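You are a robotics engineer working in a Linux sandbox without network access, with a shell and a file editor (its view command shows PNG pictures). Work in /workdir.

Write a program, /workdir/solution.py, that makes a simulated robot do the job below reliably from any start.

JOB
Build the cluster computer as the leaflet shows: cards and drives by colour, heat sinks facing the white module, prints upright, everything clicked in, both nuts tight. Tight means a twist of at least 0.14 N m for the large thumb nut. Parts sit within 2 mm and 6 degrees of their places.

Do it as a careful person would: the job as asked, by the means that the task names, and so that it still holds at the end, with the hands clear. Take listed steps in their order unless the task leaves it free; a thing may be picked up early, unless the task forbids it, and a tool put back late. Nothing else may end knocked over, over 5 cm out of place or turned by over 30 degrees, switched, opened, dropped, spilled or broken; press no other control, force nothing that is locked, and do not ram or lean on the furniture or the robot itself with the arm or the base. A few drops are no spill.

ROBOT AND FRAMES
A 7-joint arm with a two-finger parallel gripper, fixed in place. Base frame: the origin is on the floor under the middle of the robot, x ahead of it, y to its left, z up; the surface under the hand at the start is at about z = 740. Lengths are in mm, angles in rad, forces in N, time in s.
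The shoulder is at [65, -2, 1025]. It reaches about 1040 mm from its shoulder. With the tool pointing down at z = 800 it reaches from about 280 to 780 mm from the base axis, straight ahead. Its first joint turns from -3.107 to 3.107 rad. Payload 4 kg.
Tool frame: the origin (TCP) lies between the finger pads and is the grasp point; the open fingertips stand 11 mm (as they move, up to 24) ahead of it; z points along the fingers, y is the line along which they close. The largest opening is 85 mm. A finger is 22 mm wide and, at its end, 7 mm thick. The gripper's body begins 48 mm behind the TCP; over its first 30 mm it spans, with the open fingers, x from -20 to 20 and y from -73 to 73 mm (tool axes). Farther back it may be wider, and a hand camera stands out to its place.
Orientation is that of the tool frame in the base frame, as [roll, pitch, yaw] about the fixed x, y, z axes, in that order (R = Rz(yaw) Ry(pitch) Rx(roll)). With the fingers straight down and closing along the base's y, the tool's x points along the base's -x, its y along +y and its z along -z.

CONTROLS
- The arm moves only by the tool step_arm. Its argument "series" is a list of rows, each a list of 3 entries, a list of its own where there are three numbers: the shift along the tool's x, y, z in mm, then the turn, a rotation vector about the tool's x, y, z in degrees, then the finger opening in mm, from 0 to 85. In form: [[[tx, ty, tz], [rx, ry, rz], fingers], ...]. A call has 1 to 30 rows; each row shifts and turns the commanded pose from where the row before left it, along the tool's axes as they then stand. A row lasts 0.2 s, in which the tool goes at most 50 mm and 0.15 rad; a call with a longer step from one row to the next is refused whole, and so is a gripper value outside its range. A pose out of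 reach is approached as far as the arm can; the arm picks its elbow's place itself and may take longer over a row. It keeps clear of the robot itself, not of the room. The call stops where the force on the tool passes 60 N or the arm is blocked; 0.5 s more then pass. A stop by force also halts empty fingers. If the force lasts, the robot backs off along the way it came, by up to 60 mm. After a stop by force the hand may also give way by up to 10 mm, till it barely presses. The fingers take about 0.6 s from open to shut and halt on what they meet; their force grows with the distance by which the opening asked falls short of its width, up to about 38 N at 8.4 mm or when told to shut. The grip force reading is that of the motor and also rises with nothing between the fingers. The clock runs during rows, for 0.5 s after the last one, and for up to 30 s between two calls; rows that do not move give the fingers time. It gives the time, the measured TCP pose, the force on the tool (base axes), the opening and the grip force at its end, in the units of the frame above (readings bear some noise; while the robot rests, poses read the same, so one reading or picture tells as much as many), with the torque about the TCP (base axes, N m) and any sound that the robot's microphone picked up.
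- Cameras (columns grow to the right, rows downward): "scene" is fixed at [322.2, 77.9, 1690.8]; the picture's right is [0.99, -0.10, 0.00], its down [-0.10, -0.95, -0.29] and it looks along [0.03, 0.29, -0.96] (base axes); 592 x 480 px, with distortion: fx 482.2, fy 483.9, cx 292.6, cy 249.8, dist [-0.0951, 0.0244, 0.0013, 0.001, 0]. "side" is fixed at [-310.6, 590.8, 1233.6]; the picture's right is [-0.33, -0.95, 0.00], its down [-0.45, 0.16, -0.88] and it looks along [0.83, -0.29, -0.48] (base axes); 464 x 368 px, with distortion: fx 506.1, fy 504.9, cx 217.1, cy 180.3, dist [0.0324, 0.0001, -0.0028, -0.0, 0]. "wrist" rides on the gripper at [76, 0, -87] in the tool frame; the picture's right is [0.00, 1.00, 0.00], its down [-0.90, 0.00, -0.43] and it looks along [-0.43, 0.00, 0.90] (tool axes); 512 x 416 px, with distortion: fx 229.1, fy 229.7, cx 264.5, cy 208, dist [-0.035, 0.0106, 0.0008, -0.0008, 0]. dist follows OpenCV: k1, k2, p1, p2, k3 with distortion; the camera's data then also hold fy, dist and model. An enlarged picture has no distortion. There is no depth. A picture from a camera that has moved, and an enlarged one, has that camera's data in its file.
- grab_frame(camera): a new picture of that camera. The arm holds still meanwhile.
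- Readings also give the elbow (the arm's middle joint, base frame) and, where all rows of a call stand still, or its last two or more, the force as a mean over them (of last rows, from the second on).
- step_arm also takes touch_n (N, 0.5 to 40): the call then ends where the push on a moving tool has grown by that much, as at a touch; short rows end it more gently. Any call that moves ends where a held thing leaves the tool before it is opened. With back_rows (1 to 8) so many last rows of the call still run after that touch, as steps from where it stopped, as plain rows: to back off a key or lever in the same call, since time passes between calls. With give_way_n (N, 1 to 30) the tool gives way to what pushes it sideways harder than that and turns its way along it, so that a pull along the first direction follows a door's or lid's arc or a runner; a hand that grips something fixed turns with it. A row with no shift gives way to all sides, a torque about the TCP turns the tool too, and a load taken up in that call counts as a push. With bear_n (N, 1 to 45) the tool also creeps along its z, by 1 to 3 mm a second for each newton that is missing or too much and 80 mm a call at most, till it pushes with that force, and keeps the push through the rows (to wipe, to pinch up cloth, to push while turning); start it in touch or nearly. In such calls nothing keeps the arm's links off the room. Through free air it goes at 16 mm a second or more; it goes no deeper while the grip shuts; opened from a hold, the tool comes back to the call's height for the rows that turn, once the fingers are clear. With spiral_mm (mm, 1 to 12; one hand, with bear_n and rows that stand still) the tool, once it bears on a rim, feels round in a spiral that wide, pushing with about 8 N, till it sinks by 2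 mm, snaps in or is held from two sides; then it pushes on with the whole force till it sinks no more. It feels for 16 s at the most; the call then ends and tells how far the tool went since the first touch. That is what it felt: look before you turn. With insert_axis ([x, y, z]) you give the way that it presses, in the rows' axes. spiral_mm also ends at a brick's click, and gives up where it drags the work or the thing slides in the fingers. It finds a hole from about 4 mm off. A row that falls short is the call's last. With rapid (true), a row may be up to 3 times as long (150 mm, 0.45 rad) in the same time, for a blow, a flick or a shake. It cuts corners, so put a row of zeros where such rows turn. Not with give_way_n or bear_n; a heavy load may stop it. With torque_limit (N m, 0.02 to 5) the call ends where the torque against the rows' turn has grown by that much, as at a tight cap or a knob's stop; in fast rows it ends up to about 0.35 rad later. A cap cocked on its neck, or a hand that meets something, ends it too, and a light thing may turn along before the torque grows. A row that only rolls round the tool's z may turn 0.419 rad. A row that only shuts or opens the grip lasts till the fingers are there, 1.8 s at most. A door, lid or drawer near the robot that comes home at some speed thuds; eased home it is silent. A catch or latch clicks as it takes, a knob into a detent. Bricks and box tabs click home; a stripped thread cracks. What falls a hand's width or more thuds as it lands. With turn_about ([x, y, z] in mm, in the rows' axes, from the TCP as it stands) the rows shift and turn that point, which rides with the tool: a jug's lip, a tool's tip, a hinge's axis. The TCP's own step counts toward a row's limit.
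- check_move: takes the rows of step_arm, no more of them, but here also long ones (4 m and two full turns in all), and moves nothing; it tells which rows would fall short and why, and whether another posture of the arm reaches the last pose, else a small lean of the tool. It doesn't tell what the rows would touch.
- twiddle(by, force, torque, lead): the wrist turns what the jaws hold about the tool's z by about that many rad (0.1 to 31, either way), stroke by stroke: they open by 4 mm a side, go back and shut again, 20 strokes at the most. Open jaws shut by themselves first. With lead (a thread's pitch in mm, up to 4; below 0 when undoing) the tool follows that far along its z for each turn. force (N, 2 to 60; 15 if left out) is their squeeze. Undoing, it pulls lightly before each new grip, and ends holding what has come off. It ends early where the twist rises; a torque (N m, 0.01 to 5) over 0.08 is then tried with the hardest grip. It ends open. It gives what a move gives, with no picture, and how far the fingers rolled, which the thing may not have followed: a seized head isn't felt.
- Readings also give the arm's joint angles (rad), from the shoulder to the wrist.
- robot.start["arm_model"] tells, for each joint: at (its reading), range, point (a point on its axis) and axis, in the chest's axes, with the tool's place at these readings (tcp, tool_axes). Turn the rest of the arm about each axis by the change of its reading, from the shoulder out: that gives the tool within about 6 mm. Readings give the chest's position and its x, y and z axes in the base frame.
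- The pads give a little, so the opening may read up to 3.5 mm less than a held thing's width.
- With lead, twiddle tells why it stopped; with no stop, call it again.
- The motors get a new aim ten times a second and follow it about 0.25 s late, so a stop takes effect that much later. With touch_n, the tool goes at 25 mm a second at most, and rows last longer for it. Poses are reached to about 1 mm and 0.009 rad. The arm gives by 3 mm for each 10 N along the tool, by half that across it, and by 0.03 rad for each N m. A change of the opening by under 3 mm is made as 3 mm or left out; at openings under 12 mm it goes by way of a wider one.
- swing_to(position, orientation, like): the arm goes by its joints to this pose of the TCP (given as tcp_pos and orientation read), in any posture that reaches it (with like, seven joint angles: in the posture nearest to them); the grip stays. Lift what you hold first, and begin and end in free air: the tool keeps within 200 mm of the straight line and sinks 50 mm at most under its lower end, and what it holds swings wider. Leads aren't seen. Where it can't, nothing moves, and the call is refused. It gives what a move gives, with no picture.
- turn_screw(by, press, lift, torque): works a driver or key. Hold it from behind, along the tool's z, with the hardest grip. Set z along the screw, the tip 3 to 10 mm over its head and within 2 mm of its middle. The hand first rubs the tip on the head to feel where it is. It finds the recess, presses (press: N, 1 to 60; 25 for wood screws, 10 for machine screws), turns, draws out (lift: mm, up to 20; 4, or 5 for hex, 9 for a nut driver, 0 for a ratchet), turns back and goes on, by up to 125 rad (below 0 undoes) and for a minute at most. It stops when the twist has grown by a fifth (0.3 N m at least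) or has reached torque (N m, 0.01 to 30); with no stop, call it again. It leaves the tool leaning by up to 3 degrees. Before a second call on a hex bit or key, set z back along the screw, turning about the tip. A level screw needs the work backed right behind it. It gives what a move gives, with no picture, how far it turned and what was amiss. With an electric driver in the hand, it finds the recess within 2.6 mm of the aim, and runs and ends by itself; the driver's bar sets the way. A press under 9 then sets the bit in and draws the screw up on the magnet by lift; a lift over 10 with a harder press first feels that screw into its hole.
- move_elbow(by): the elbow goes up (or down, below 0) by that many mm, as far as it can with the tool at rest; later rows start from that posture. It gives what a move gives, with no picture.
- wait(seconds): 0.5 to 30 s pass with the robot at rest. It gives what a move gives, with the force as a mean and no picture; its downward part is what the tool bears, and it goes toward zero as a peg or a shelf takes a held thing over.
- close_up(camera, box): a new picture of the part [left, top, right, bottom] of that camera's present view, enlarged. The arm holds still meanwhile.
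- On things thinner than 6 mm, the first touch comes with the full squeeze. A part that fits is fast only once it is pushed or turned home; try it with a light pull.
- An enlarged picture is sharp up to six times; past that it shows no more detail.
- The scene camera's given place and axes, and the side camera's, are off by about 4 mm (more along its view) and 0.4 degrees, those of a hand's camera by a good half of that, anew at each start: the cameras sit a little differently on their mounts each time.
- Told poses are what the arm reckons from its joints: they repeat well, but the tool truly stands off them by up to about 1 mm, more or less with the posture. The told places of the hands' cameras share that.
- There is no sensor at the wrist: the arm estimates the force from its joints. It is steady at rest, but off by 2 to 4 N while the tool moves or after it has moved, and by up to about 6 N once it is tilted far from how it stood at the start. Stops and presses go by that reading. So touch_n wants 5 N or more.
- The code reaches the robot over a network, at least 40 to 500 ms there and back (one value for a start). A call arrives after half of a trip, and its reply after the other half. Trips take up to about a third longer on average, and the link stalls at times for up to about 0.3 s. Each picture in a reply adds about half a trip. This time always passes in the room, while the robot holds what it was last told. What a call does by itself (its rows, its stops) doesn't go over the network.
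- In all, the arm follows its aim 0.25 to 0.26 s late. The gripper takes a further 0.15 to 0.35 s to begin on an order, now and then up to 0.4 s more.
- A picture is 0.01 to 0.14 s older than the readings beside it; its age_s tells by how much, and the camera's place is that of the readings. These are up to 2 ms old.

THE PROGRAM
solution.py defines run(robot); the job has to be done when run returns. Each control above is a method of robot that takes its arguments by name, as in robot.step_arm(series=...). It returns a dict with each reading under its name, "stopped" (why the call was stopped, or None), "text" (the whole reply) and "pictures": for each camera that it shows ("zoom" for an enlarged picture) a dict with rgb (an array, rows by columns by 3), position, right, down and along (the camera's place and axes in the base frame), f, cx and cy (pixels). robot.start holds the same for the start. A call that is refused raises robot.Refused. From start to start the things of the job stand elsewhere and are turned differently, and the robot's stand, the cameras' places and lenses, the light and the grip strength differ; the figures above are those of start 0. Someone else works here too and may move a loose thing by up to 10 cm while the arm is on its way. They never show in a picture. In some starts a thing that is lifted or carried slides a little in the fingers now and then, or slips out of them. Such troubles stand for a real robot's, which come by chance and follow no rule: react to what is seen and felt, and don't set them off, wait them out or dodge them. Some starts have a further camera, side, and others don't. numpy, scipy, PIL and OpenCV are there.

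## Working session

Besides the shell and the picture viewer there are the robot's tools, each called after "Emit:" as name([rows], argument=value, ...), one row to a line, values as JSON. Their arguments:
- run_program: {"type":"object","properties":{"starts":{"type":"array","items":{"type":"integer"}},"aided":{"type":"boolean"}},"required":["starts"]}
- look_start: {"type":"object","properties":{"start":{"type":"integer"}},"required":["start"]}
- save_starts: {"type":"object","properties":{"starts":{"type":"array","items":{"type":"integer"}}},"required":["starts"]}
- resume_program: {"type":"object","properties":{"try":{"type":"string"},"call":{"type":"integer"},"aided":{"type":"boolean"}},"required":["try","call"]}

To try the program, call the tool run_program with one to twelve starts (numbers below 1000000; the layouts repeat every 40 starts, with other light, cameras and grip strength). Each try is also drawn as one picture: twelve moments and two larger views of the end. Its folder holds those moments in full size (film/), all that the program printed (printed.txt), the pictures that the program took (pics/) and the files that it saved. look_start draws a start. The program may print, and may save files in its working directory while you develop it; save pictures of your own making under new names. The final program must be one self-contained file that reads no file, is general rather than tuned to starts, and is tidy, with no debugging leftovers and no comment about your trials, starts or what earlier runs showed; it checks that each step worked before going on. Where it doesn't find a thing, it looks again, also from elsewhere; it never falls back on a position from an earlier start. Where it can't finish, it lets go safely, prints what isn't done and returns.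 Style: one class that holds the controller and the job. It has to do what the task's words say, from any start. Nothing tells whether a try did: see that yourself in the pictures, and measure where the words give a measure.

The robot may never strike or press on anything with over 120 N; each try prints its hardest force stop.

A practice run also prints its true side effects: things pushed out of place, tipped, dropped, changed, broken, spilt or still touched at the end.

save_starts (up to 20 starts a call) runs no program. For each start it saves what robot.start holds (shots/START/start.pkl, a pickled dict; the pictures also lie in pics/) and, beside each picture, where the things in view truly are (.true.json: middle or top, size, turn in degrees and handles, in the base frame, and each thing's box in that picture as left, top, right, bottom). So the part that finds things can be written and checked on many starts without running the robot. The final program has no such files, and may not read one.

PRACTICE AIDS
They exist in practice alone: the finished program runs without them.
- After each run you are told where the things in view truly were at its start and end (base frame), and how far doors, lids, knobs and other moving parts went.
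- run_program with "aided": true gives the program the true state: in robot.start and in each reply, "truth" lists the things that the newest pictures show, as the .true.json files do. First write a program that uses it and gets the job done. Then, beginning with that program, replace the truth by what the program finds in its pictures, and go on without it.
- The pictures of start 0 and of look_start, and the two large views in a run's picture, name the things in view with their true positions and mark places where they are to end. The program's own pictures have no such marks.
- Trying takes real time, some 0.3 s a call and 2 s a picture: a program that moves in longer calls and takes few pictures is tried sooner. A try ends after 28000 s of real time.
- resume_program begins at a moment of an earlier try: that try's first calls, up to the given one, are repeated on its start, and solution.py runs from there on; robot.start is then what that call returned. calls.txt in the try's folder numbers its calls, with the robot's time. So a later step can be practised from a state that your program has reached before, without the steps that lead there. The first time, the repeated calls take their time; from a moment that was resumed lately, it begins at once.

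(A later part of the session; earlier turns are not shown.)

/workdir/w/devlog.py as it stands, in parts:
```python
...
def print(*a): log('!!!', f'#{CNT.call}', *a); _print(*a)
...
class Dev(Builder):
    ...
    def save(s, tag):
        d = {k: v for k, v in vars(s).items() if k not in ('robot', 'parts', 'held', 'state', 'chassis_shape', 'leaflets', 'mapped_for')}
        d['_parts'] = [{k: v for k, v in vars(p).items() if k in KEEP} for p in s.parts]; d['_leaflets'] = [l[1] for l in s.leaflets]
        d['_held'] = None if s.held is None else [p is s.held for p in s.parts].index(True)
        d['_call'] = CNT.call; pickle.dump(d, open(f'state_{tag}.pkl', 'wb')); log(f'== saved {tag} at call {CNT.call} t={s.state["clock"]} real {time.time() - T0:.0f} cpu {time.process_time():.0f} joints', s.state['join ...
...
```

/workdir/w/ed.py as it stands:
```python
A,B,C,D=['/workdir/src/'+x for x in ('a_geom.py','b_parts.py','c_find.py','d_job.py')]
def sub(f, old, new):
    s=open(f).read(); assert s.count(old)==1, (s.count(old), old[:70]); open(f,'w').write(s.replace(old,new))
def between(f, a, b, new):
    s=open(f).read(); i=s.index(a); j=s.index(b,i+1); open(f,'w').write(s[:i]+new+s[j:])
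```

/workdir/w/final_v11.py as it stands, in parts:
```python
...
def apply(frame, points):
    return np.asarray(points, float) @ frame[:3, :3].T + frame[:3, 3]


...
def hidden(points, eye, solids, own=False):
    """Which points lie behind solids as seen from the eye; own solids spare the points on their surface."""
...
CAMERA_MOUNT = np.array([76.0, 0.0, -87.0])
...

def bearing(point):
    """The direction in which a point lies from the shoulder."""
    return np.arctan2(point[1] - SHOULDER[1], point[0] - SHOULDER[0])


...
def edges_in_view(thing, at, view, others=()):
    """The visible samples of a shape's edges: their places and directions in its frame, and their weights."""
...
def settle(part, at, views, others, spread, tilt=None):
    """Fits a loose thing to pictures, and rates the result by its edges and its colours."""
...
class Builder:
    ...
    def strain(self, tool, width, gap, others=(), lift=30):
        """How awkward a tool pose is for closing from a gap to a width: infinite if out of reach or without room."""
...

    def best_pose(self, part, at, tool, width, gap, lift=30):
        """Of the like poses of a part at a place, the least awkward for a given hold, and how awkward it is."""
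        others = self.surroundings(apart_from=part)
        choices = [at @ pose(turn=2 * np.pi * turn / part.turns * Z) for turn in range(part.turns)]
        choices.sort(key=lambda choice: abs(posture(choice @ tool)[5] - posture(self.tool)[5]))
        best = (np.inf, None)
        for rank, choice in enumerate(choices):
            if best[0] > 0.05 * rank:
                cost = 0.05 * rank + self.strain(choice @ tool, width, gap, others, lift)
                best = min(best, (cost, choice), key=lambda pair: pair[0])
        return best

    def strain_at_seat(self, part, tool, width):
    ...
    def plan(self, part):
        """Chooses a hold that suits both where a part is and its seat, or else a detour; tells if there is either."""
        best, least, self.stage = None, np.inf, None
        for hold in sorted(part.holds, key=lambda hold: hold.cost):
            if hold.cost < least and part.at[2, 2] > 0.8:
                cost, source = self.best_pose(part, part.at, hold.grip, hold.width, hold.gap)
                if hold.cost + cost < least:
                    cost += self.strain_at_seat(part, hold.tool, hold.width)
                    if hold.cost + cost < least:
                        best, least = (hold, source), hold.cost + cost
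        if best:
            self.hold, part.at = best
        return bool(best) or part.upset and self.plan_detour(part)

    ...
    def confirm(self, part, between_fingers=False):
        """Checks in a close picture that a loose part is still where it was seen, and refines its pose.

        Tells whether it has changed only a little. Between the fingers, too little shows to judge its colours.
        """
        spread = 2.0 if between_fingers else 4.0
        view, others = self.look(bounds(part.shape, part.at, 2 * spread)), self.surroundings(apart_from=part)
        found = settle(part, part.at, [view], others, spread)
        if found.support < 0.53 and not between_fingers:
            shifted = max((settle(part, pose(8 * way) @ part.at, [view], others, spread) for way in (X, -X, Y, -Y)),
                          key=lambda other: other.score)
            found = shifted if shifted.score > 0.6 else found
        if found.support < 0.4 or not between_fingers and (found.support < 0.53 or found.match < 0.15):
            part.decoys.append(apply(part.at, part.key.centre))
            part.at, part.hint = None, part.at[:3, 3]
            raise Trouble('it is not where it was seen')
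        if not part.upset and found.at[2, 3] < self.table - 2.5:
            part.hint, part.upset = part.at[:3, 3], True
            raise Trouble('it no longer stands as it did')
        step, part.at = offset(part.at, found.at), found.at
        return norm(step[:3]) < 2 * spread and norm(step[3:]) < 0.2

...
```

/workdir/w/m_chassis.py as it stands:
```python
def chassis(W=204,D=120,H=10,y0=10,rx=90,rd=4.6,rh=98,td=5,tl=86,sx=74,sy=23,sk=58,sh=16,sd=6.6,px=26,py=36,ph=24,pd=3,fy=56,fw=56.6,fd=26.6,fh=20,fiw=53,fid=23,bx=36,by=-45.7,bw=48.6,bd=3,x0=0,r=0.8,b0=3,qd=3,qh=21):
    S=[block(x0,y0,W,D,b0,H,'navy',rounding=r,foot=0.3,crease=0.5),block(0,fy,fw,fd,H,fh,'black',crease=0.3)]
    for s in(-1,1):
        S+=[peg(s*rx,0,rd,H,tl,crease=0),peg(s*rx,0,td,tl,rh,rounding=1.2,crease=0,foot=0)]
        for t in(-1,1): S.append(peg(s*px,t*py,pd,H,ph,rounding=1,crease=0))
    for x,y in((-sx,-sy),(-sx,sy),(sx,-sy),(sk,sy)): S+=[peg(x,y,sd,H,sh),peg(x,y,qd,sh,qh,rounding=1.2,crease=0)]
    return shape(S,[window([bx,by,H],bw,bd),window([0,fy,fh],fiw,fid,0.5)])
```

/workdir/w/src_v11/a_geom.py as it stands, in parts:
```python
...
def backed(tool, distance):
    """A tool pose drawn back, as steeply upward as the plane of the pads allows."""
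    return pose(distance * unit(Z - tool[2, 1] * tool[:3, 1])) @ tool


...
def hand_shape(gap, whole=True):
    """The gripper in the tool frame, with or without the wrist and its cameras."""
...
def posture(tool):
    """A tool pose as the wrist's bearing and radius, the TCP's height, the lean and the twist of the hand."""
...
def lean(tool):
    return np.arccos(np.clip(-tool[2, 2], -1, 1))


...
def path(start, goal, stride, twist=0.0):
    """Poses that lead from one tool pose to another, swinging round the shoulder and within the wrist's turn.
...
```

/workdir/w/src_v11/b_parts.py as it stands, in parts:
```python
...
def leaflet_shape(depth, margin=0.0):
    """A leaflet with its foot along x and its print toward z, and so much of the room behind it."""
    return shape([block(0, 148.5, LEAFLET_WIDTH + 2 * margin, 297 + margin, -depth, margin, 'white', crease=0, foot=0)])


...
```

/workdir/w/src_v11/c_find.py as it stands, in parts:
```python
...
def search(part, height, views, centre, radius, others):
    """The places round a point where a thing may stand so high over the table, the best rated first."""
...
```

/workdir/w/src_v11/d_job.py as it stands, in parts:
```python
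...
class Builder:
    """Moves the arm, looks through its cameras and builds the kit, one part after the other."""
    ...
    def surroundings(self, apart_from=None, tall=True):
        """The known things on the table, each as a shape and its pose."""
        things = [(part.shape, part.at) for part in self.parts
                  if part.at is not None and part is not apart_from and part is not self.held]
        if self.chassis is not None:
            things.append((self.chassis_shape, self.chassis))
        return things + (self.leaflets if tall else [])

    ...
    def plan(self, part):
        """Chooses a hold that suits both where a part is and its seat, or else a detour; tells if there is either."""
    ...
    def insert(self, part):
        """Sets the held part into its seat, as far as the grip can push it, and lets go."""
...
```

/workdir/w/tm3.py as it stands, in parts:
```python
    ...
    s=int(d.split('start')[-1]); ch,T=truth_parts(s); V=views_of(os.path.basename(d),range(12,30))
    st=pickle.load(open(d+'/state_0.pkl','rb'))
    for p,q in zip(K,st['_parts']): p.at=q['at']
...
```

```bash
cd /workdir && cat w/devlog.py | head -150; for d in runs/0{2,3}*_start*; do s=${d##*start}; n=$(grep -c "is built" $d/printed.txt); echo "$((s%40)) $(basename $d) $n"; done | awk '$3==1' | sort -n | awk '{a[$1]=a[$1]" "$2} END {for(k=0;k<40;k++) print k, a[k]}'
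```

```text
# ===== development only
import time, pickle, os, traceback, sys
np.set_printoptions(suppress=True, precision=2, linewidth=220)
START = int(os.getcwd().split('start')[-1]) if 'start' in os.getcwd() else 0
LOG = open('log.txt', 'w'); T0 = time.time(); CNT = SimpleNamespace(call=0, pic=0, fit=0); _print = print
def log(*a): _print(*a, file=LOG, flush=True)
def print(*a): log('!!!', f'#{CNT.call}', *a); _print(*a)
def deg(v): return np.round(np.asarray(v) * [1, 1, 1, 57.3, 57.3, 57.3], 2)
def pp(f): return np.r_[f[:3, 3], np.degrees([heading(f), np.arccos(min(1, abs(f[2, 2])))])].round(1)
def pq(part, f): return f'{apply(f, part.shape.middle).round(0)} up {f[2, :3].round(2)}'
def extra(st):
    known = ('clock', 'tcp_pos', 'orientation', 'force', 'wrist_torque', 'finger_gap', 'grasp_force', 'joint', 'elbow', 'chest', 'mean force', 'stops so far')
    return ' | '.join(l for l in st['text'].split('\n') if not l.startswith(known))
class Spy:
    def __init__(s, r): s.r = r; s.start = r.start; s.Refused = r.Refused
    def __getattr__(s, n):
        def f(**k):
            CNT.call += 1; out = getattr(s.r, n)(**k)
            if n == 'close_up' and out.get('truth'):
                for t in out['truth']['things'] if isinstance(out['truth'], dict) else out['truth']: TRUTH[t['name'], tuple(t['centre'])] = (CNT.call, t)
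            if n not in ('close_up', 'grab_frame', 'step_arm'): log(f'  #{CNT.call}', n, {a: np.round(b, 2).tolist() for a, b in k.items() if a != 'series'}, out.get('tcp_pos'), 'F', out.get('force'), 'T', out.get('wrist_torque'), out.get('finger_gap'), f"t={out.get('clock')}", extra(out))
            elif n == 'step_arm' and extra(out): log(f'  #{CNT.call} says', extra(out).replace('the force on the tool changed by as much as was asked; the commanded pose now lies on the row\'s line, as far along as the tool got', 'touch'))
            elif 'heard' in out['text']: log(f'  #{CNT.call} says', out['text'])
            return out
        return f
_fit = fit
def overlay(v, items, others=()):
    im = np.clip(v.rgb * 1.25, 0, 255).astype(np.uint8)
    for th, at, col in items:
        pl = edges_in_view(th, at, v, others)[0]
        for p in project(v, apply(at, pl)): cv2.circle(im, (int(p[0] * 16), int(p[1] * 16)), 13, col, -1, cv2.LINE_AA, 4)
    return im
def mark(v, thing, at, others=()):
    if not hasattr(v, 'n'): return
    base = getattr(v, 'drawn', None); im = overlay(v, [(thing, at, (255, 0, 255) if base is None else (0, 255, 255))], others)
    if base is not None: im = np.where((im != np.clip(v.rgb * 1.25, 0, 255).astype(np.uint8)).any(2)[..., None], im, base)
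    v.drawn = im; os.makedirs('ov', exist_ok=True); cv2.imwrite(f'ov/{v.n:03d}.jpg', im[..., ::-1])
FITS = []
def fit(thing, at, views, others, spread, frame=None, *a, **k):
    r = _fit(thing, at, views, others, spread, frame, *a, **k)
    who = sys._getframe(1).f_code.co_name
    if who == 'fitted': FITS.append(r)
    elif who not in ('settle', 'leaflet'):
        log(f'    fit[{who}] pic{getattr(views[-1], "n", "?")} step', deg(r.step), f'sup {r.support:.2f} n {r.seen:.0f} at', pp(r.at)); mark(views[-1], thing, r.at, others)
    return r
_settle = settle
def settle(part, at, views, others, *a):
    r = _settle(part, at, views, others, *a)
    if sys._getframe(1).f_code.co_name == 'confirm':
        log(f'    confirm pic{views[-1].n} step', deg(offset(at, r.at)), f'sup {r.support:.2f} match {r.match:.2f} n {r.seen:.0f} at', pp(r.at)); mark(views[-1], part.shape, r.at, others)
    return r
_search = search
def search(part, *a):
    r = _search(part, *a); seen = []
    if sys._getframe(1).f_code.co_name == 'search_fallen': return r
    for f in r:
        if all(norm((f.at - g.at)[:3, 3]) > 8 for g in seen): seen.append(f)
    log('    search', part.name, ' | '.join(f'{f.score:.2f} ({f.support:.2f}/{f.match:.2f}) {pp(f.at)[[0, 1, 3]].round()}' for f in seen[:3])); return r
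_fallen = search_fallen
FALLEN = []
def search_fallen(part, views, centre, radius, others, starts=()):
    t0 = time.process_time(); r = _fallen(part, views, centre, radius, others, starts); seen = []
    for f in r:
        if all(norm(apply(f.at, part.shape.corners) - apply(g.at, part.shape.corners)).max() > (8 if starts else 60) for g in seen): seen.append(f)
    log(f'    fallen pics {views[0].n}-{views[-1].n} {time.process_time() - t0:.0f}s', ' | '.join(f'{f.score:.2f} ({f.support:.2f}/{f.match:.2f}) {pq(part, f.at)}' for f in seen[:3]), 'TRUE', true_of(part, centre))
    FALLEN.append(dict(name=part.name, views=[v.n for v in views], centre=centre, radius=radius, starts=list(starts), best=r[0].at if r else None, true=true_of(part, centre), parts=[p.at if p is not part else None for p in ME[0].parts])); pickle.dump(FALLEN, open('fallen.pkl', 'wb'))
    if r and starts:
        for v in views: mark(v, part.shape, r[0].at, others)
    return r
TRUTH = {}; ME = []
def true_of(part, centre):
    T = [t for k, (n, t) in TRUTH.items() if t['name'].split()[-1] == part.kind and (' ' not in part.name or t['name'].split()[0] == part.name.split()[0]) and CNT.call - n < 12]
    return [(t['centre'], t['tilt'], t['yaw']) for t in sorted(T, key=lambda t: norm(np.array(t['centre']) - centre))]
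_fins = fin_evidence
def fin_evidence(at, view):
    r = _fins(at, view)
    if sys._getframe(1).f_code.co_name == 'check_heat_sink': log(f'    fins pic{view.n} {r:.3f}', 'FLIPPED' if r < 0 else '')
    return r
KEEP = ('at', 'hint', 'decoys', 'seated', 'done', 'upset')
class Dev(Builder):
    def __init__(s, robot, state=None):
        spy = Spy(robot); ME.append(s)
        if state: spy.start = {**robot.start, 'pictures': pickle.load(open('/workdir/shots/0/start.pkl', 'rb'))['pictures']}
        Builder.__init__(s, spy)
        if state: s.restore(f'/workdir/runs/{state}.pkl'); s.note(robot.start)
    def follow(s, poses, **k):
        goal = poses[-1]; ok = None
        try: ok = Builder.follow(s, poses, **k)
        finally: log(f'  #{CNT.call} move', pp(goal), 'miss', deg(offset(goal, s.tool)), {a: b for a, b in k.items() if a != 'insert_axis'} or '', 'F', s.state['force'], 'gap', s.state['finger_gap'], f"t={s.state['clock']}", '' if ok else 'STOP')
        return ok
    def view_of(s, picture):
        v = Builder.view_of(s, picture); v.rgb = picture['rgb']; return v
    def enlarge(s, *a, **k):
        v = Builder.enlarge(s, *a, **k); CNT.pic += 1; v.n = CNT.call
        os.makedirs('views', exist_ok=True)
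        pickle.dump(dict(n=v.n, camera=v.camera, told=v.told, f=v.f, centre=v.centre, rgb=v.rgb, tool=v.tool, gap=s.state['finger_gap'], chassis=s.chassis, in_hand=s.in_hand, gripped=s.gripped, mat=s.mat, leaflets=[l[1] for l in s.leaflets], held=s.held and s.held.name, parts=[(p.name, p.at, p.done) for p in s.parts]), open(f'views/{v.n:03d}.pkl', 'wb'))
        return v
    def save(s, tag):
        d = {k: v for k, v in vars(s).items() if k not in ('robot', 'parts', 'held', 'state', 'chassis_shape', 'leaflets', 'mapped_for')}
        d['_parts'] = [{k: v for k, v in vars(p).items() if k in KEEP} for p in s.parts]; d['_leaflets'] = [l[1] for l in s.leaflets]
        d['_held'] = None if s.held is None else [p is s.held for p in s.parts].index(True)
        d['_call'] = CNT.call; pickle.dump(d, open(f'state_{tag}.pkl', 'wb')); log(f'== saved {tag} at call {CNT.call} t={s.state["clock"]} real {time.time() - T0:.0f} cpu {time.process_time():.0f} joints', s.state['joint angles'])
    def restore(s, f):
        d = pickle.load(open(f, 'rb'))
        for p, q in zip(s.parts, d.pop('_parts')): vars(p).update(q)
        CNT.call = d.pop('_call'); h = d.pop('_held'); s.held = None if h is None else s.parts[h]; s.leaflets = [(leaflet_shape(130, 3), at) for at in d.pop('_leaflets')]
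        vars(s).update(d); s.state = s.robot.start
    def build_in(s, part):
        k = [p is part for p in s.parts].index(True); s.save(str(k)); log('=====', k, part.name); Builder.build_in(s, part)
    def recover(s, part, *a):
        s.save(f'c{CNT.call}'); Builder.recover(s, part, *a)
    def carry_on(s, last=99):
        try:
            for k, part in enumerate(s.parts):
                if not part.done and k <= last: s.build_in(part)
        except Trouble as trouble: print(f'Stopping: {trouble}.')
        s.retire()
    def orbit(s, heights=(260, 290, 260, 290)):
        centre = apply(s.chassis, (0, 10, 20)); V = []
        for twist, h in zip((-2.0, -0.7, 0.7, 2.0), heights):
            s.travel(s.viewpoint(centre, twist, h)); V.append(s.look(bounds(s.assembly(), s.chassis, 3))); log('orbit', V[-1].n)
        ch = _fit(s.chassis_shape, s.chassis, V, [(p.shape, p.at) for p in s.parts if p.done], (2, 2, 1, .002, .002, .01)).at
        for p in s.parts:
            if p.done:
                r = _fit(p.shape, ch @ p.seat, V, s.surroundings(apart_from=p), (2, 2, 3, .03, .03, .03 if p.turns < 3 else 1e-4)); log('   END', p.name, deg(r.step), f'sup {r.support:.2f} n {r.seen:.0f}')
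    def feel(s, view, others):
        FITS.clear(); g = s.gripped; r = Builder.feel(s, view, others)
        log(f'    feel pic{view.n} sup {FITS[0].support:.2f} wide {max(f.support for f in FITS[1:]):.2f} n {r.seen:.0f} in hand', deg(offset(s.hold.tool, inv(s.in_hand))), 'SLID' if s.gripped is not g else ''); mark(view, s.held.shape, r.at, others); return r
    def sight(s, seat, *a):
        m = Builder.sight(s, seat, *a); log('    sight miss', deg(offset(m @ s.in_hand, s.tool @ s.in_hand))); return m
    def height_in_seat(s, part):
        h = Builder.height_in_seat(s, part); log(f'    height in seat {h:.1f} clicked {s.clicked}'); return h
    def plan(s, part):
        t0 = time.process_time(); ok = Builder.plan(s, part); h = s.hold
        if not ok: return ok
        log('    plan', h.width, h.tool[:3, 3], f'cost {h.cost:.2f} gap {h.gap}', posture(part.at @ h.grip), f'{time.process_time() - t0:.1f}s', 'along', h.tool[:3, 2], 'STAGE ' + pq(part, s.stage) + f' lean {np.degrees(lean(s.stage @ h.tool)):.0f}' if s.stage is not None else '')
        return ok
    def plan_drag(s, part):
        t0 = time.process_time(); r = Builder.plan_drag(s, part); log('    plan DRAG', r and (posture(r[0]), r[1].round()), f'{time.process_time() - t0:.1f}s'); return r
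    def calibrate(s):
        Builder.calibrate(s); log('calibrated', pp(s.chassis), deg(offset(np.eye(4), s.camera_error)), s.mat)
    def survey(s):
        log('survey'); Builder.survey(s); log('  leaflets', [pp(l[1]) for l in s.leaflets], 'unknown', [p.name for p in s.parts if p.at is None])
def guarded(f):
    try: f()
    except Exception: log(traceback.format_exc()); _print('EXC', traceback.format_exc().splitlines()[-1])
0 
1  025_start281 036_start5001
2 
3  036_start5003
4  025_start284 036_start5004
5 
6 
7 
8 
9  024_start249 036_start5009
10  023_start210
11  025_start291 036_start5011
12 
13 
14  025_start294 036_start5014
15 
16 
17 
18  024_start258 036_start5018
19  024_start259 036_start5019
20  024_start260 036_start5020
21  025_start301 036_start5021
22  030_start422
23  024_start263 036_start5023
24  030_start424
25  030_start425
26  030_start426
27  030_start427
28  036_start5028
29 
30 
31  035_start4031
32  024_start272 035_start4032
33  025_start273
34  035_start4034
35  035_start4035
36 
37  035_start4037
38  035_start4038
39  025_start279 035_start4039
```

```bash
cd /workdir && cat > w/t_conf.py <<'E'
import re,glob,collections,numpy as np
S=collections.defaultdict(list)
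for f in glob.glob('runs/03[0-5]_start*/log.txt')+glob.glob('runs/02[3-5]_start*/log.txt'):
    kind=None
    for l in open(f):
        if l.startswith('====='): kind=l.split()[-1]
        m=re.search(r'confirm pic(\d+) .* sup ([\d.]+) match ([\d.]+) n (\d+)',l)
        if m:
            sup,n=float(m[2]),int(m[4])
            S[kind].append((n/max(sup,0.01)-5,sup,f.split('/')[1],m[1]))
for k,v in S.items():
    v.sort(); e=np.array([a[0] for a in v])
    print(k,len(v),np.percentile(e,[0,2,10,50,90]).round(),[(round(a[0]),a[1],a[2],a[3]) for a in v[:4]])
E
python3 w/t_conf.py
```

```text
backplane 180 [565. 586. 592. 677. 714.] [(565, 0.64, '031_start2003', '84'), (569, 0.66, '025_start283', '52'), (580, 0.65, '025_start284', '58'), (585, 0.67, '031_start2023', '60')]
guide 289 [ 49.  85. 101. 143. 161.] [(49, 0.74, '031_start2008', '119'), (57, 0.73, '031_start2008', '117'), (64, 0.8, '032_start3030', '96'), (76, 0.78, '035_start3021', '94')]
card 310 [ 82. 111. 118. 190. 214.] [(82, 0.77, '030_start1002', '275'), (83, 0.77, '030_start1020', '156'), (108, 0.77, '030_start1002', '300'), (108, 0.75, '030_start424', '155')]
pillar 243 [52. 70. 71. 72. 73.] [(52, 0.35, '025_start283', '507'), (62, 0.09, '025_start283', '355'), (66, 0.14, '025_start283', '327'), (68, 0.66, '030_start1026', '89')]
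plate 112 [300. 333. 338. 388. 391.] [(300, 0.74, '035_start4035', '307'), (333, 0.82, '032_start3009', '288'), (333, 0.79, '032_start3013', '161'), (333, 0.81, '032_start3007', '159')]
nut 339 [ -5.  77.  78.  78. 119.] [(-5, 0.0, '030_start424', '361'), (70, 0.04, '035_start4034', '305'), (75, 0.76, '025_start279', '316'), (76, 0.8, '035_start4032', '345')]
drive 310 [-5.  2. 72. 73. 74.] [(-5, 0.0, '032_start3007', '341'), (-5, 0.0, '032_start3007', '418'), (-5, 0.0, '032_start3007', '548'), (-5, 0.0, '032_start3007', '608')]
fan 113 [111. 112. 112. 179. 180.] [(111, 0.79, '025_start273', '165'), (111, 0.79, '025_start283', '165'), (111, 0.79, '025_start301', '142'), (112, 0.66, '024_start258', '159')]
module 137 [80. 87. 88. 89. 93.] [(80, 0.81, '035_start4031', '91'), (82, 0.08, '030_start425', '83'), (86, 0.8, '030_start1021', '98'), (88, 0.8, '030_start1021', '96')]
```

```bash
cd /workdir && grep -n -B8 -A8 "confirm pic361" runs/030_start424/log.txt | cut -c1-220; grep -n -B7 -A3 "confirm pic341" runs/032_start3007/log.txt | cut -c1-220;  python3 -c "
from PIL import Image
fs=['runs/030_start424/ov/361.jpg','runs/032_start3007/ov/341.jpg','runs/032_start3007/ov/418.jpg','runs/035_start4034/ov/305.jpg']
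W=Image.new('RGB',(1600,400))
for i,f in enumerate(fs):
    im=Image.open(f); im.thumbnail((400,400)); W.paste(im,(i*400,0))
W.save('w/m.png')"
```

```text
568-    fit[height_in_seat] pic357 step [ 0.08  0.19 -1.57 -0.13  0.03  0.  ] sup 0.81 n 72 at [277.9 519.7 827.  135.1   0.3]
569-    height in seat -0.4 clicked False
570-== saved 14 at call 357 t=669.5 real 1673 cpu 84 joints [0.667, 1.056, -1.248, 1.25, 0.981, 1.468, 1.316]
571-===== 14 nut
572-  #358 move [278.  519.7 943.8 178.4   0.2] miss [ 0.09 -0.11 -0.09  0.01  0.04 -0.01]  F [-0.3, 0.2, 0.1] gap 28.4 t=670.6 
573-  #359 swing_to {'position': [277.94, 519.61, 943.86], 'orientation': [-3.14, 0.0, 3.11], 'like': [1.17, 0.4, 0.0, 1.4, 0.0, 1.3, 1.94]} [278.2, 519.7, 943.9] F [-0.5, 0.2, -0.4] T [-0.14, -0.1, -0.24] 28.4 t=674.6 
574-    plan 20 [ 0.    0.   26.53] cost 0.00 gap 30.0 [  0.75 658.13 766.43   0.    -0.     1.87] 0.9s along [ 0. -0. -1.] 
575-  #360 move [541.9 448.3 821.4 150.    0.1] miss [-0.23 -0.03  0.58 -0.02  0.12  0.17]  F [-0.1, 0.2, -1.2] gap 28.4 t=678.1 
576:    confirm pic361 step [-0. -0.  0.  0. -0. -0.] sup 0.00 match 0.00 n 0 at [541.8 448.3 739.9 150.    0.1]
577-!!! #361 nut: it is not where it was seen
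578-== saved c361 at call 361 t=678.1 real 1685 cpu 86 joints [0.775, 1.038, 0.079, 0.885, -0.077, 1.222, 1.908]
579-  #362 move [541.4 448.4 820.8 149.9   0.2] miss [ 0.04 -0.22 -0.16 -0.03 -0.07 -0.02]  F [0.1, 0.3, -1.7] gap 28.4 t=679.2 
580-  #363 move [541.2 448.2 865.9 149.9   0.2] miss [-0.18 -0.68 -0.   -0.06 -0.    0.  ]  F [-0.2, -0.2, -1.3] gap 28.4 t=680.4 
581-  #364 move [573.6 440.1 963.2 -14.4   0. ] miss [ 0.17 -0.32 -0.04  0.09  0.23 -0.15]  F [0.6, -0.9, 0.7] gap 28.4 t=685.6 
582-  #367 move [536.  480.5 963.2 100.2   0. ] miss [ 0.38 -0.03  0.16  0.21  0.    0.25]  F [-0.5, 0.3, 1.1] gap 28.4 t=690.0 
583-    search nut 0.73 (0.73/0.96) [568. 509.   0.] | 0.35 (0.35/0.65) [608. 297.   0.] | 0.00 (0.33/0.00) [536. 309.   0.]
584-    plan 20 [ 0.    0.   26.53] cost 0.00 gap 30.0 [  0.79 719.39 767.07  -0.     0.     0.78] 0.5s along [ 0. -0. -1.] 
408-  #329 move [ 491.7  548.1 1045.5   51.8   10. ] miss [-0.12  0.65  0.01  0.    0.43 -0.19]  F [-1.3, -1.6, -0.1] gap 30.8 t=665.8 
409-  #332 move [ 545.7  423.1 1052.3    5.9    2. ] miss [-0.08  0.82  0.54 -0.13  0.07  0.26]  F [-2.4, -1.7, -0.9] gap 30.8 t=669.1 
410-  #335 move [ 511.3  265.2 1053.    30.4    0. ] miss [-0.6   0.26 -0.09  0.09 -0.29 -0.04]  F [-1.6, -3.1, 0.8] gap 30.8 t=671.2 
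411-    plan 8 [ 0.   16.22 36.61] cost 2.50 gap 13 [  0.47 691.39 764.71   0.13   0.69  -0.19] 26.6s along [-0.   -0.77 -0.64] 
412-  #338 move [486.1 256.7 819.7  15.9  40. ] miss [ 1.32 -0.1  -0.53 -0.13  0.28 -0.05]  F [-1.1, 0.1, 2.1] gap 12.8 t=700.7 
413-    confirm pic339 step [-0.01  0.13 -0.23  0.   -0.74 -0.  ] sup 0.79 match 1.00 n 63 at [450.7 246.6 748.6 105.2  90. ]
414-  #340 move [486.  256.1 764.8  15.2  40. ] miss [-1.05  0.02 -1.36  0.13 -0.11  0.04] {'touch_n': 8.0} F [-1.6, 0.4, 6.8] gap 12.8 t=703.7 
415:    confirm pic341 step [ 0. -0. -0.  0.  0.  0.] sup 0.00 match 0.00 n 0 at [450.7 246.6 748.6 105.2  90. ]
416-!!! #341 yellow drive: it is not where it was seen
417-== saved c341 at call 341 t=703.7 real 2069 cpu 299 joints [0.506, 1.307, 0.164, 0.702, -0.26, 1.838, -0.12]
418-  #342 move [485.9 256.4 766.5  15.   40.2] miss [ 0.04  0.3  -0.09 -0.03  0.05 -0.06]  F [-1.6, 0.4, 6.9] gap 12.8 t=704.6 
```

View /workdir/w/m.png

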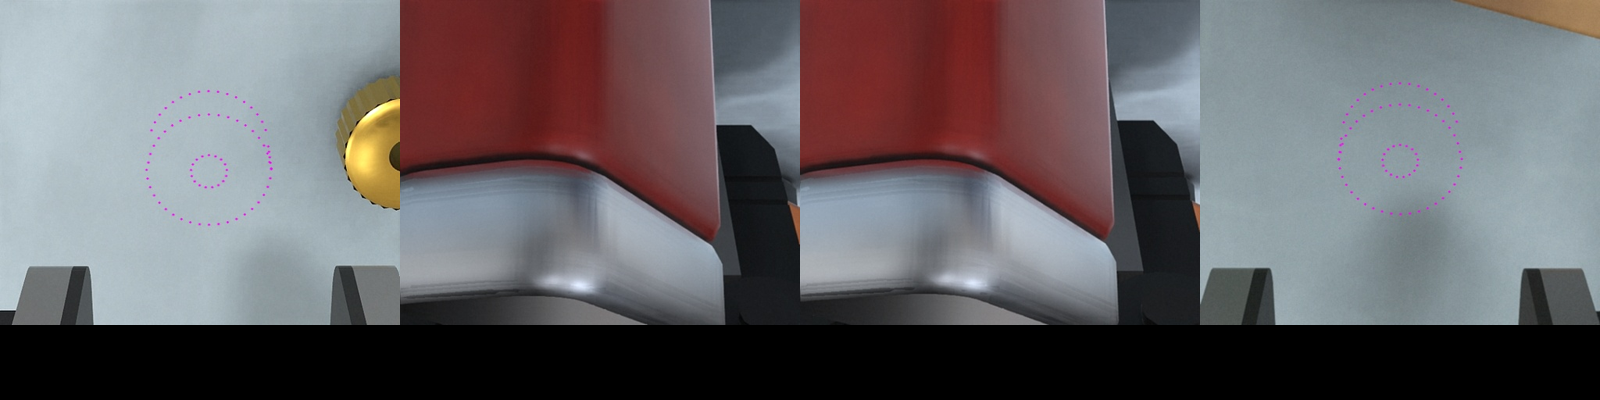

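```bash
cd /workdir && cat > w/e40.py <<'E'
exec(open('/workdir/w/ed.py').read())
sub(D, '''    def best_pose(self, part, at, tool, width, gap, lift=30):
        """Of the like poses of a part at a place, the least awkward for a given hold, and how awkward it is."""
''', '''    def best_pose(self, part, at, tool, width, gap, lift=30, unseen=0.0):
        """Of the like poses of a part at a place, the least awkward for a given hold, and how awkward it is.

        unseen is what it counts against a pose that the camera can't see between the fingers there.
        """
''')
sub(D, '''                cost = 0.05 * rank + self.strain(choice @ tool, width, gap, others, lift)
''', '''                cost = 0.05 * rank + self.strain(choice @ tool, width, gap, others, lift)
                if unseen and cost < best[0] and blind(choice @ tool, others):
                    cost += unseen
''')
sub(D, '''self.best_pose(part, part.at, hold.grip, hold.width, hold.gap)''', '''self.best_pose(part, part.at, hold.grip, hold.width, hold.gap, unseen=1.0)''')
sub(D, '''        Tells whether it has changed only a little. Between the fingers, too little shows to judge its colours.
        """''', '''        Tells whether it has changed only a little. Between the fingers, too little shows to judge its colours,
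        and where other things hide it, it is left to the fingers to find it.
        """''')
sub(D, '''        found = settle(part, part.at, [view], others, spread)
        if found.support < 0.53 and not between_fingers:''', '''        if edges_in_view(part.shape, part.at, view, others)[2].sum() < 30:
            return True
        found = settle(part, part.at, [view], others, spread)
        if found.support < 0.53 and not between_fingers:''')
sub(A, '''def bearing(point):''', '''def blind(tool, others):
    """Whether other placed shapes hide the place between the fingertips from the wrist camera."""
    return any(hidden(apply(inv(frame) @ tool, [15 * Z]), apply(inv(frame) @ tool, CAMERA_MOUNT), other.solids)[0]
               for other, frame in others)


def bearing(point):''')
E
python3 w/e40.py && cat src/[a-d]_*.py > w/cand.py && diff w/final_v11.py w/cand.py; cat w/lint.py | head -30; cat w/drop2.py
```

```text
248a249,254
> def blind(tool, others):
>     """Whether other placed shapes hide the place between the fingertips from the wrist camera."""
>     return any(hidden(apply(inv(frame) @ tool, [15 * Z]), apply(inv(frame) @ tool, CAMERA_MOUNT), other.solids)[0]
>                for other, frame in others)
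> 
> 
1526,1527c1532,1536
<     def best_pose(self, part, at, tool, width, gap, lift=30):
<         """Of the like poses of a part at a place, the least awkward for a given hold, and how awkward it is."""
---
>     def best_pose(self, part, at, tool, width, gap, lift=30, unseen=0.0):
>         """Of the like poses of a part at a place, the least awkward for a given hold, and how awkward it is.
> 
>         unseen is what it counts against a pose that the camera can't see between the fingers there.
>         """
1534a1544,1545
>                 if unseen and cost < best[0] and blind(choice @ tool, others):
>                     cost += unseen
1546c1557
<                 cost, source = self.best_pose(part, part.at, hold.grip, hold.width, hold.gap)
---
>                 cost, source = self.best_pose(part, part.at, hold.grip, hold.width, hold.gap, unseen=1.0)
1638c1649,1650
<         Tells whether it has changed only a little. Between the fingers, too little shows to judge its colours.
---
>         Tells whether it has changed only a little. Between the fingers, too little shows to judge its colours,
>         and where other things hide it, it is left to the fingers to find it.
1641a1654,1655
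>         if edges_in_view(part.shape, part.at, view, others)[2].sum() < 30:
>             return True
import ast,sys,builtins,re
src=open(sys.argv[1]).read(); t=ast.parse(src)
defined=set(dir(builtins))
for n in ast.walk(t):
    if isinstance(n,(ast.FunctionDef,ast.ClassDef)): defined.add(n.name)
    elif isinstance(n,ast.Name) and isinstance(n.ctx,ast.Store): defined.add(n.id)
    elif isinstance(n,ast.arg): defined.add(n.arg)
    elif isinstance(n,ast.alias): defined.add((n.asname or n.name).split('.')[0])
    elif isinstance(n,ast.ExceptHandler) and n.name: defined.add(n.name)
print('undefined',{n.id for n in ast.walk(t) if isinstance(n,ast.Name) and n.id not in defined})
fs=[n.name for n in ast.walk(t) if isinstance(n,ast.FunctionDef)]
print('unused',[f for f in fs if len(re.findall(r'\b'+f+r'\b',src))<2])
calls={n.func.attr for n in ast.walk(t) if isinstance(n,ast.Call) and isinstance(n.func,ast.Attribute) and isinstance(n.func.value,ast.Name) and n.func.value.id=='self'}
print('no method',calls-set(fs))
class Dropper(Quick):
    todo = ()
    def travel(s, goal):
        if s.held and not s.held.upset and [p is s.held for p in s.parts].index(True) in s.todo: s.drop(goal)
        Dev.travel(s, goal)
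    def check_heat_sink(s):
        if not s.held.upset and [p is s.held for p in s.parts].index(True) in s.todo: s.drop(s.aloft(raised(s.chassis @ s.held.seat, 30) @ inv(s.in_hand)))
        Dev.check_heat_sink(s)
    def drop(s, goal):
        part = s.held; k = [p is part for p in s.parts].index(True); s.todo = [j for j in s.todo if j != k]
        rng = np.random.default_rng(START * 100 + k); way = [s.aloft(s.tool), s.aloft(goal)]
        poses = [s.tool] + path(s.tool, way[0], 45) + path(way[0], way[1], 45)
        row = int(rng.choice([1, 2, 2, 3, 3, 4, 5])); poses = poses[:row + 6]; log('DROP', part.name, 'row', row)
        steps = [offset(a, b) for a, b in zip(poses, poses[1:])]
        rows = [[st[:3].round(3).tolist(), np.degrees(st[3:]).round(3).tolist(), 0.0 if i < row else s.hold.width + 14.0] for i, st in enumerate(steps)]
        s.held = None; s.gap = s.hold.width + 14.0; s.note(s.robot.step_arm(series=rows))
        part.at, part.hint, part.upset, part.decoys = None, poses[min(row + 1, len(poses) - 1)][:3, 3], True, []; s.dropped = part.hint
        raise Trouble('DROPPED')
    def some(s, only):
        s.find_chassis(); s.calibrate(); s.survey()
        for k in only: s.inspect_hint(s.parts[k])
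        s.rest(only)
    def rest(s, only):
        for k in only:
            if s.parts[k].done or (k >= 15 and not s.parts[k - 9].done): continue
            try: s.build_in(s.parts[k])
            except Trouble as t:
                print('GAVE UP', t); s.retire()
        s.retire()
```

```bash
cd /workdir && cat > w/t_blind.py <<'E'
import sys,glob,pickle,numpy as np
from multiprocessing import Pool
sys.path.insert(0,'/workdir/w')
import cand as M
from cand import *
st0=pickle.load(open('/workdir/shots/0/start.pkl','rb'))
def load(f):
    b=Builder(SimpleNamespace(start=st0,Refused=Exception))
    d=pickle.load(open(f,'rb'))
    for p,q in zip(b.parts,d.pop('_parts')): vars(p).update(q)
    d.pop('_call'); d.pop('_held'); b.leaflets=[(leaflet_shape(130,3),at) for at in d.pop('_leaflets')]
    vars(b).update(d); return b
real=M.blind
def one(run):
    out=[]
    try: b=load(run+'/state_0.pkl')
    except Exception as e: return run,'ERR '+str(e)
    for k,p in enumerate(b.parts):
        if p.at is not None and not p.upset:
            res=[]; at0=p.at
            for fn in (lambda *a: False, real):
                M.blind=fn; p.at=at0
                if not b.plan(p): res.append(None); continue
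                tool=p.at@b.hold.grip; ws=[]
                for back in (55,0):
                    t=backed(tool,back); v=SimpleNamespace(camera=t@b.mount,f=229.,centre=np.array([264,208.]),image=np.zeros((416,512,3)),cover=[(hand_shape(round(b.hold.gap),False),t)]+b.leaflets)
                    ws.append(round(edges_in_view(p.shape,p.at,v,b.surroundings(apart_from=p))[2].sum()))
                res.append((tool,ws))
            if None in res: out.append(f'{k} {p.name} NOPLAN')
            elif abs(res[0][0]-res[1][0]).max()>1e-6 or min(res[1][1])<45: out.append(f'{k} {p.name} {res[0][1]} -> {res[1][1]} lean {lean(res[1][0]):.2f} tw {posture(res[1][0])[5]:.2f}')
        p.done=p.seated=True; p.at=b.chassis@p.seat
    return run,out
runs={}
for r in sorted(glob.glob('/workdir/runs/0[123]*_start*')):
    if glob.glob(r+'/state_0.pkl') and int(r.split('/')[-1][:3])>=20: runs[int(r.split('start')[-1])%40]=r
print(sorted(runs))
with Pool(4) as P:
    for r,o in P.imap(one,[runs[k] for k in sorted(runs)]): print(int(r.split('start')[-1])%40,r.split('/')[-1],o,flush=True)
E
nproc; OMP_NUM_THREADS=1 timeout 560 python3 w/t_blind.py
```

```text
2
[0, 1, 2, 3, 4, 5, 6, 7, 8, 9, 10, 11, 12, 13, 14, 15, 16, 17, 18, 19, 20, 21, 22, 23, 24, 25, 26, 27, 28, 29, 30, 31, 32, 33, 34, 35, 36, 37, 38, 39]
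0 029_start400 []
1 031_start2001 []
2 030_start1002 []
3 031_start2003 []
4 031_start2004 []
5 032_start3005 []
6 031_start2006 []
7 032_start3007 []
8 031_start2008 []
9 035_start3009 []
10 032_start3010 []
11 031_start2011 []
12 031_start2012 []
13 032_start3013 []
14 035_start3014 []
15 029_start415 []
16 031_start2016 []
17 032_start3017 []
18 024_start258 []
19 035_start3019 []
20 030_start1020 []
21 035_start3021 []
22 030_start422 []
23 031_start2023 []
24 035_start3024 []
25 030_start425 []
26 030_start426 []
27 030_start427 []
28 032_start3028 ['16 green drive [73, 26] -> [73, 74] lean 0.00 tw -1.73']
29 030_start429 []
30 032_start3030 []
31 035_start4031 []
32 035_start4032 []
33 031_start2033 []
34 035_start4034 []
35 035_start4035 []
36 031_start2036 []
37 035_start4037 []
38 035_start4038 []
39 035_start4039 []
```

```bash
cd /workdir && cp w/cand.py solution.py && cp w/cand.py w/final_v12.py && cp -r src w/src_v12 && python3 w/lint.py solution.py && awk 'length>120' solution.py | wc -l
```

```text
undefined set()
unused ['__init__']
no method set()
0
```

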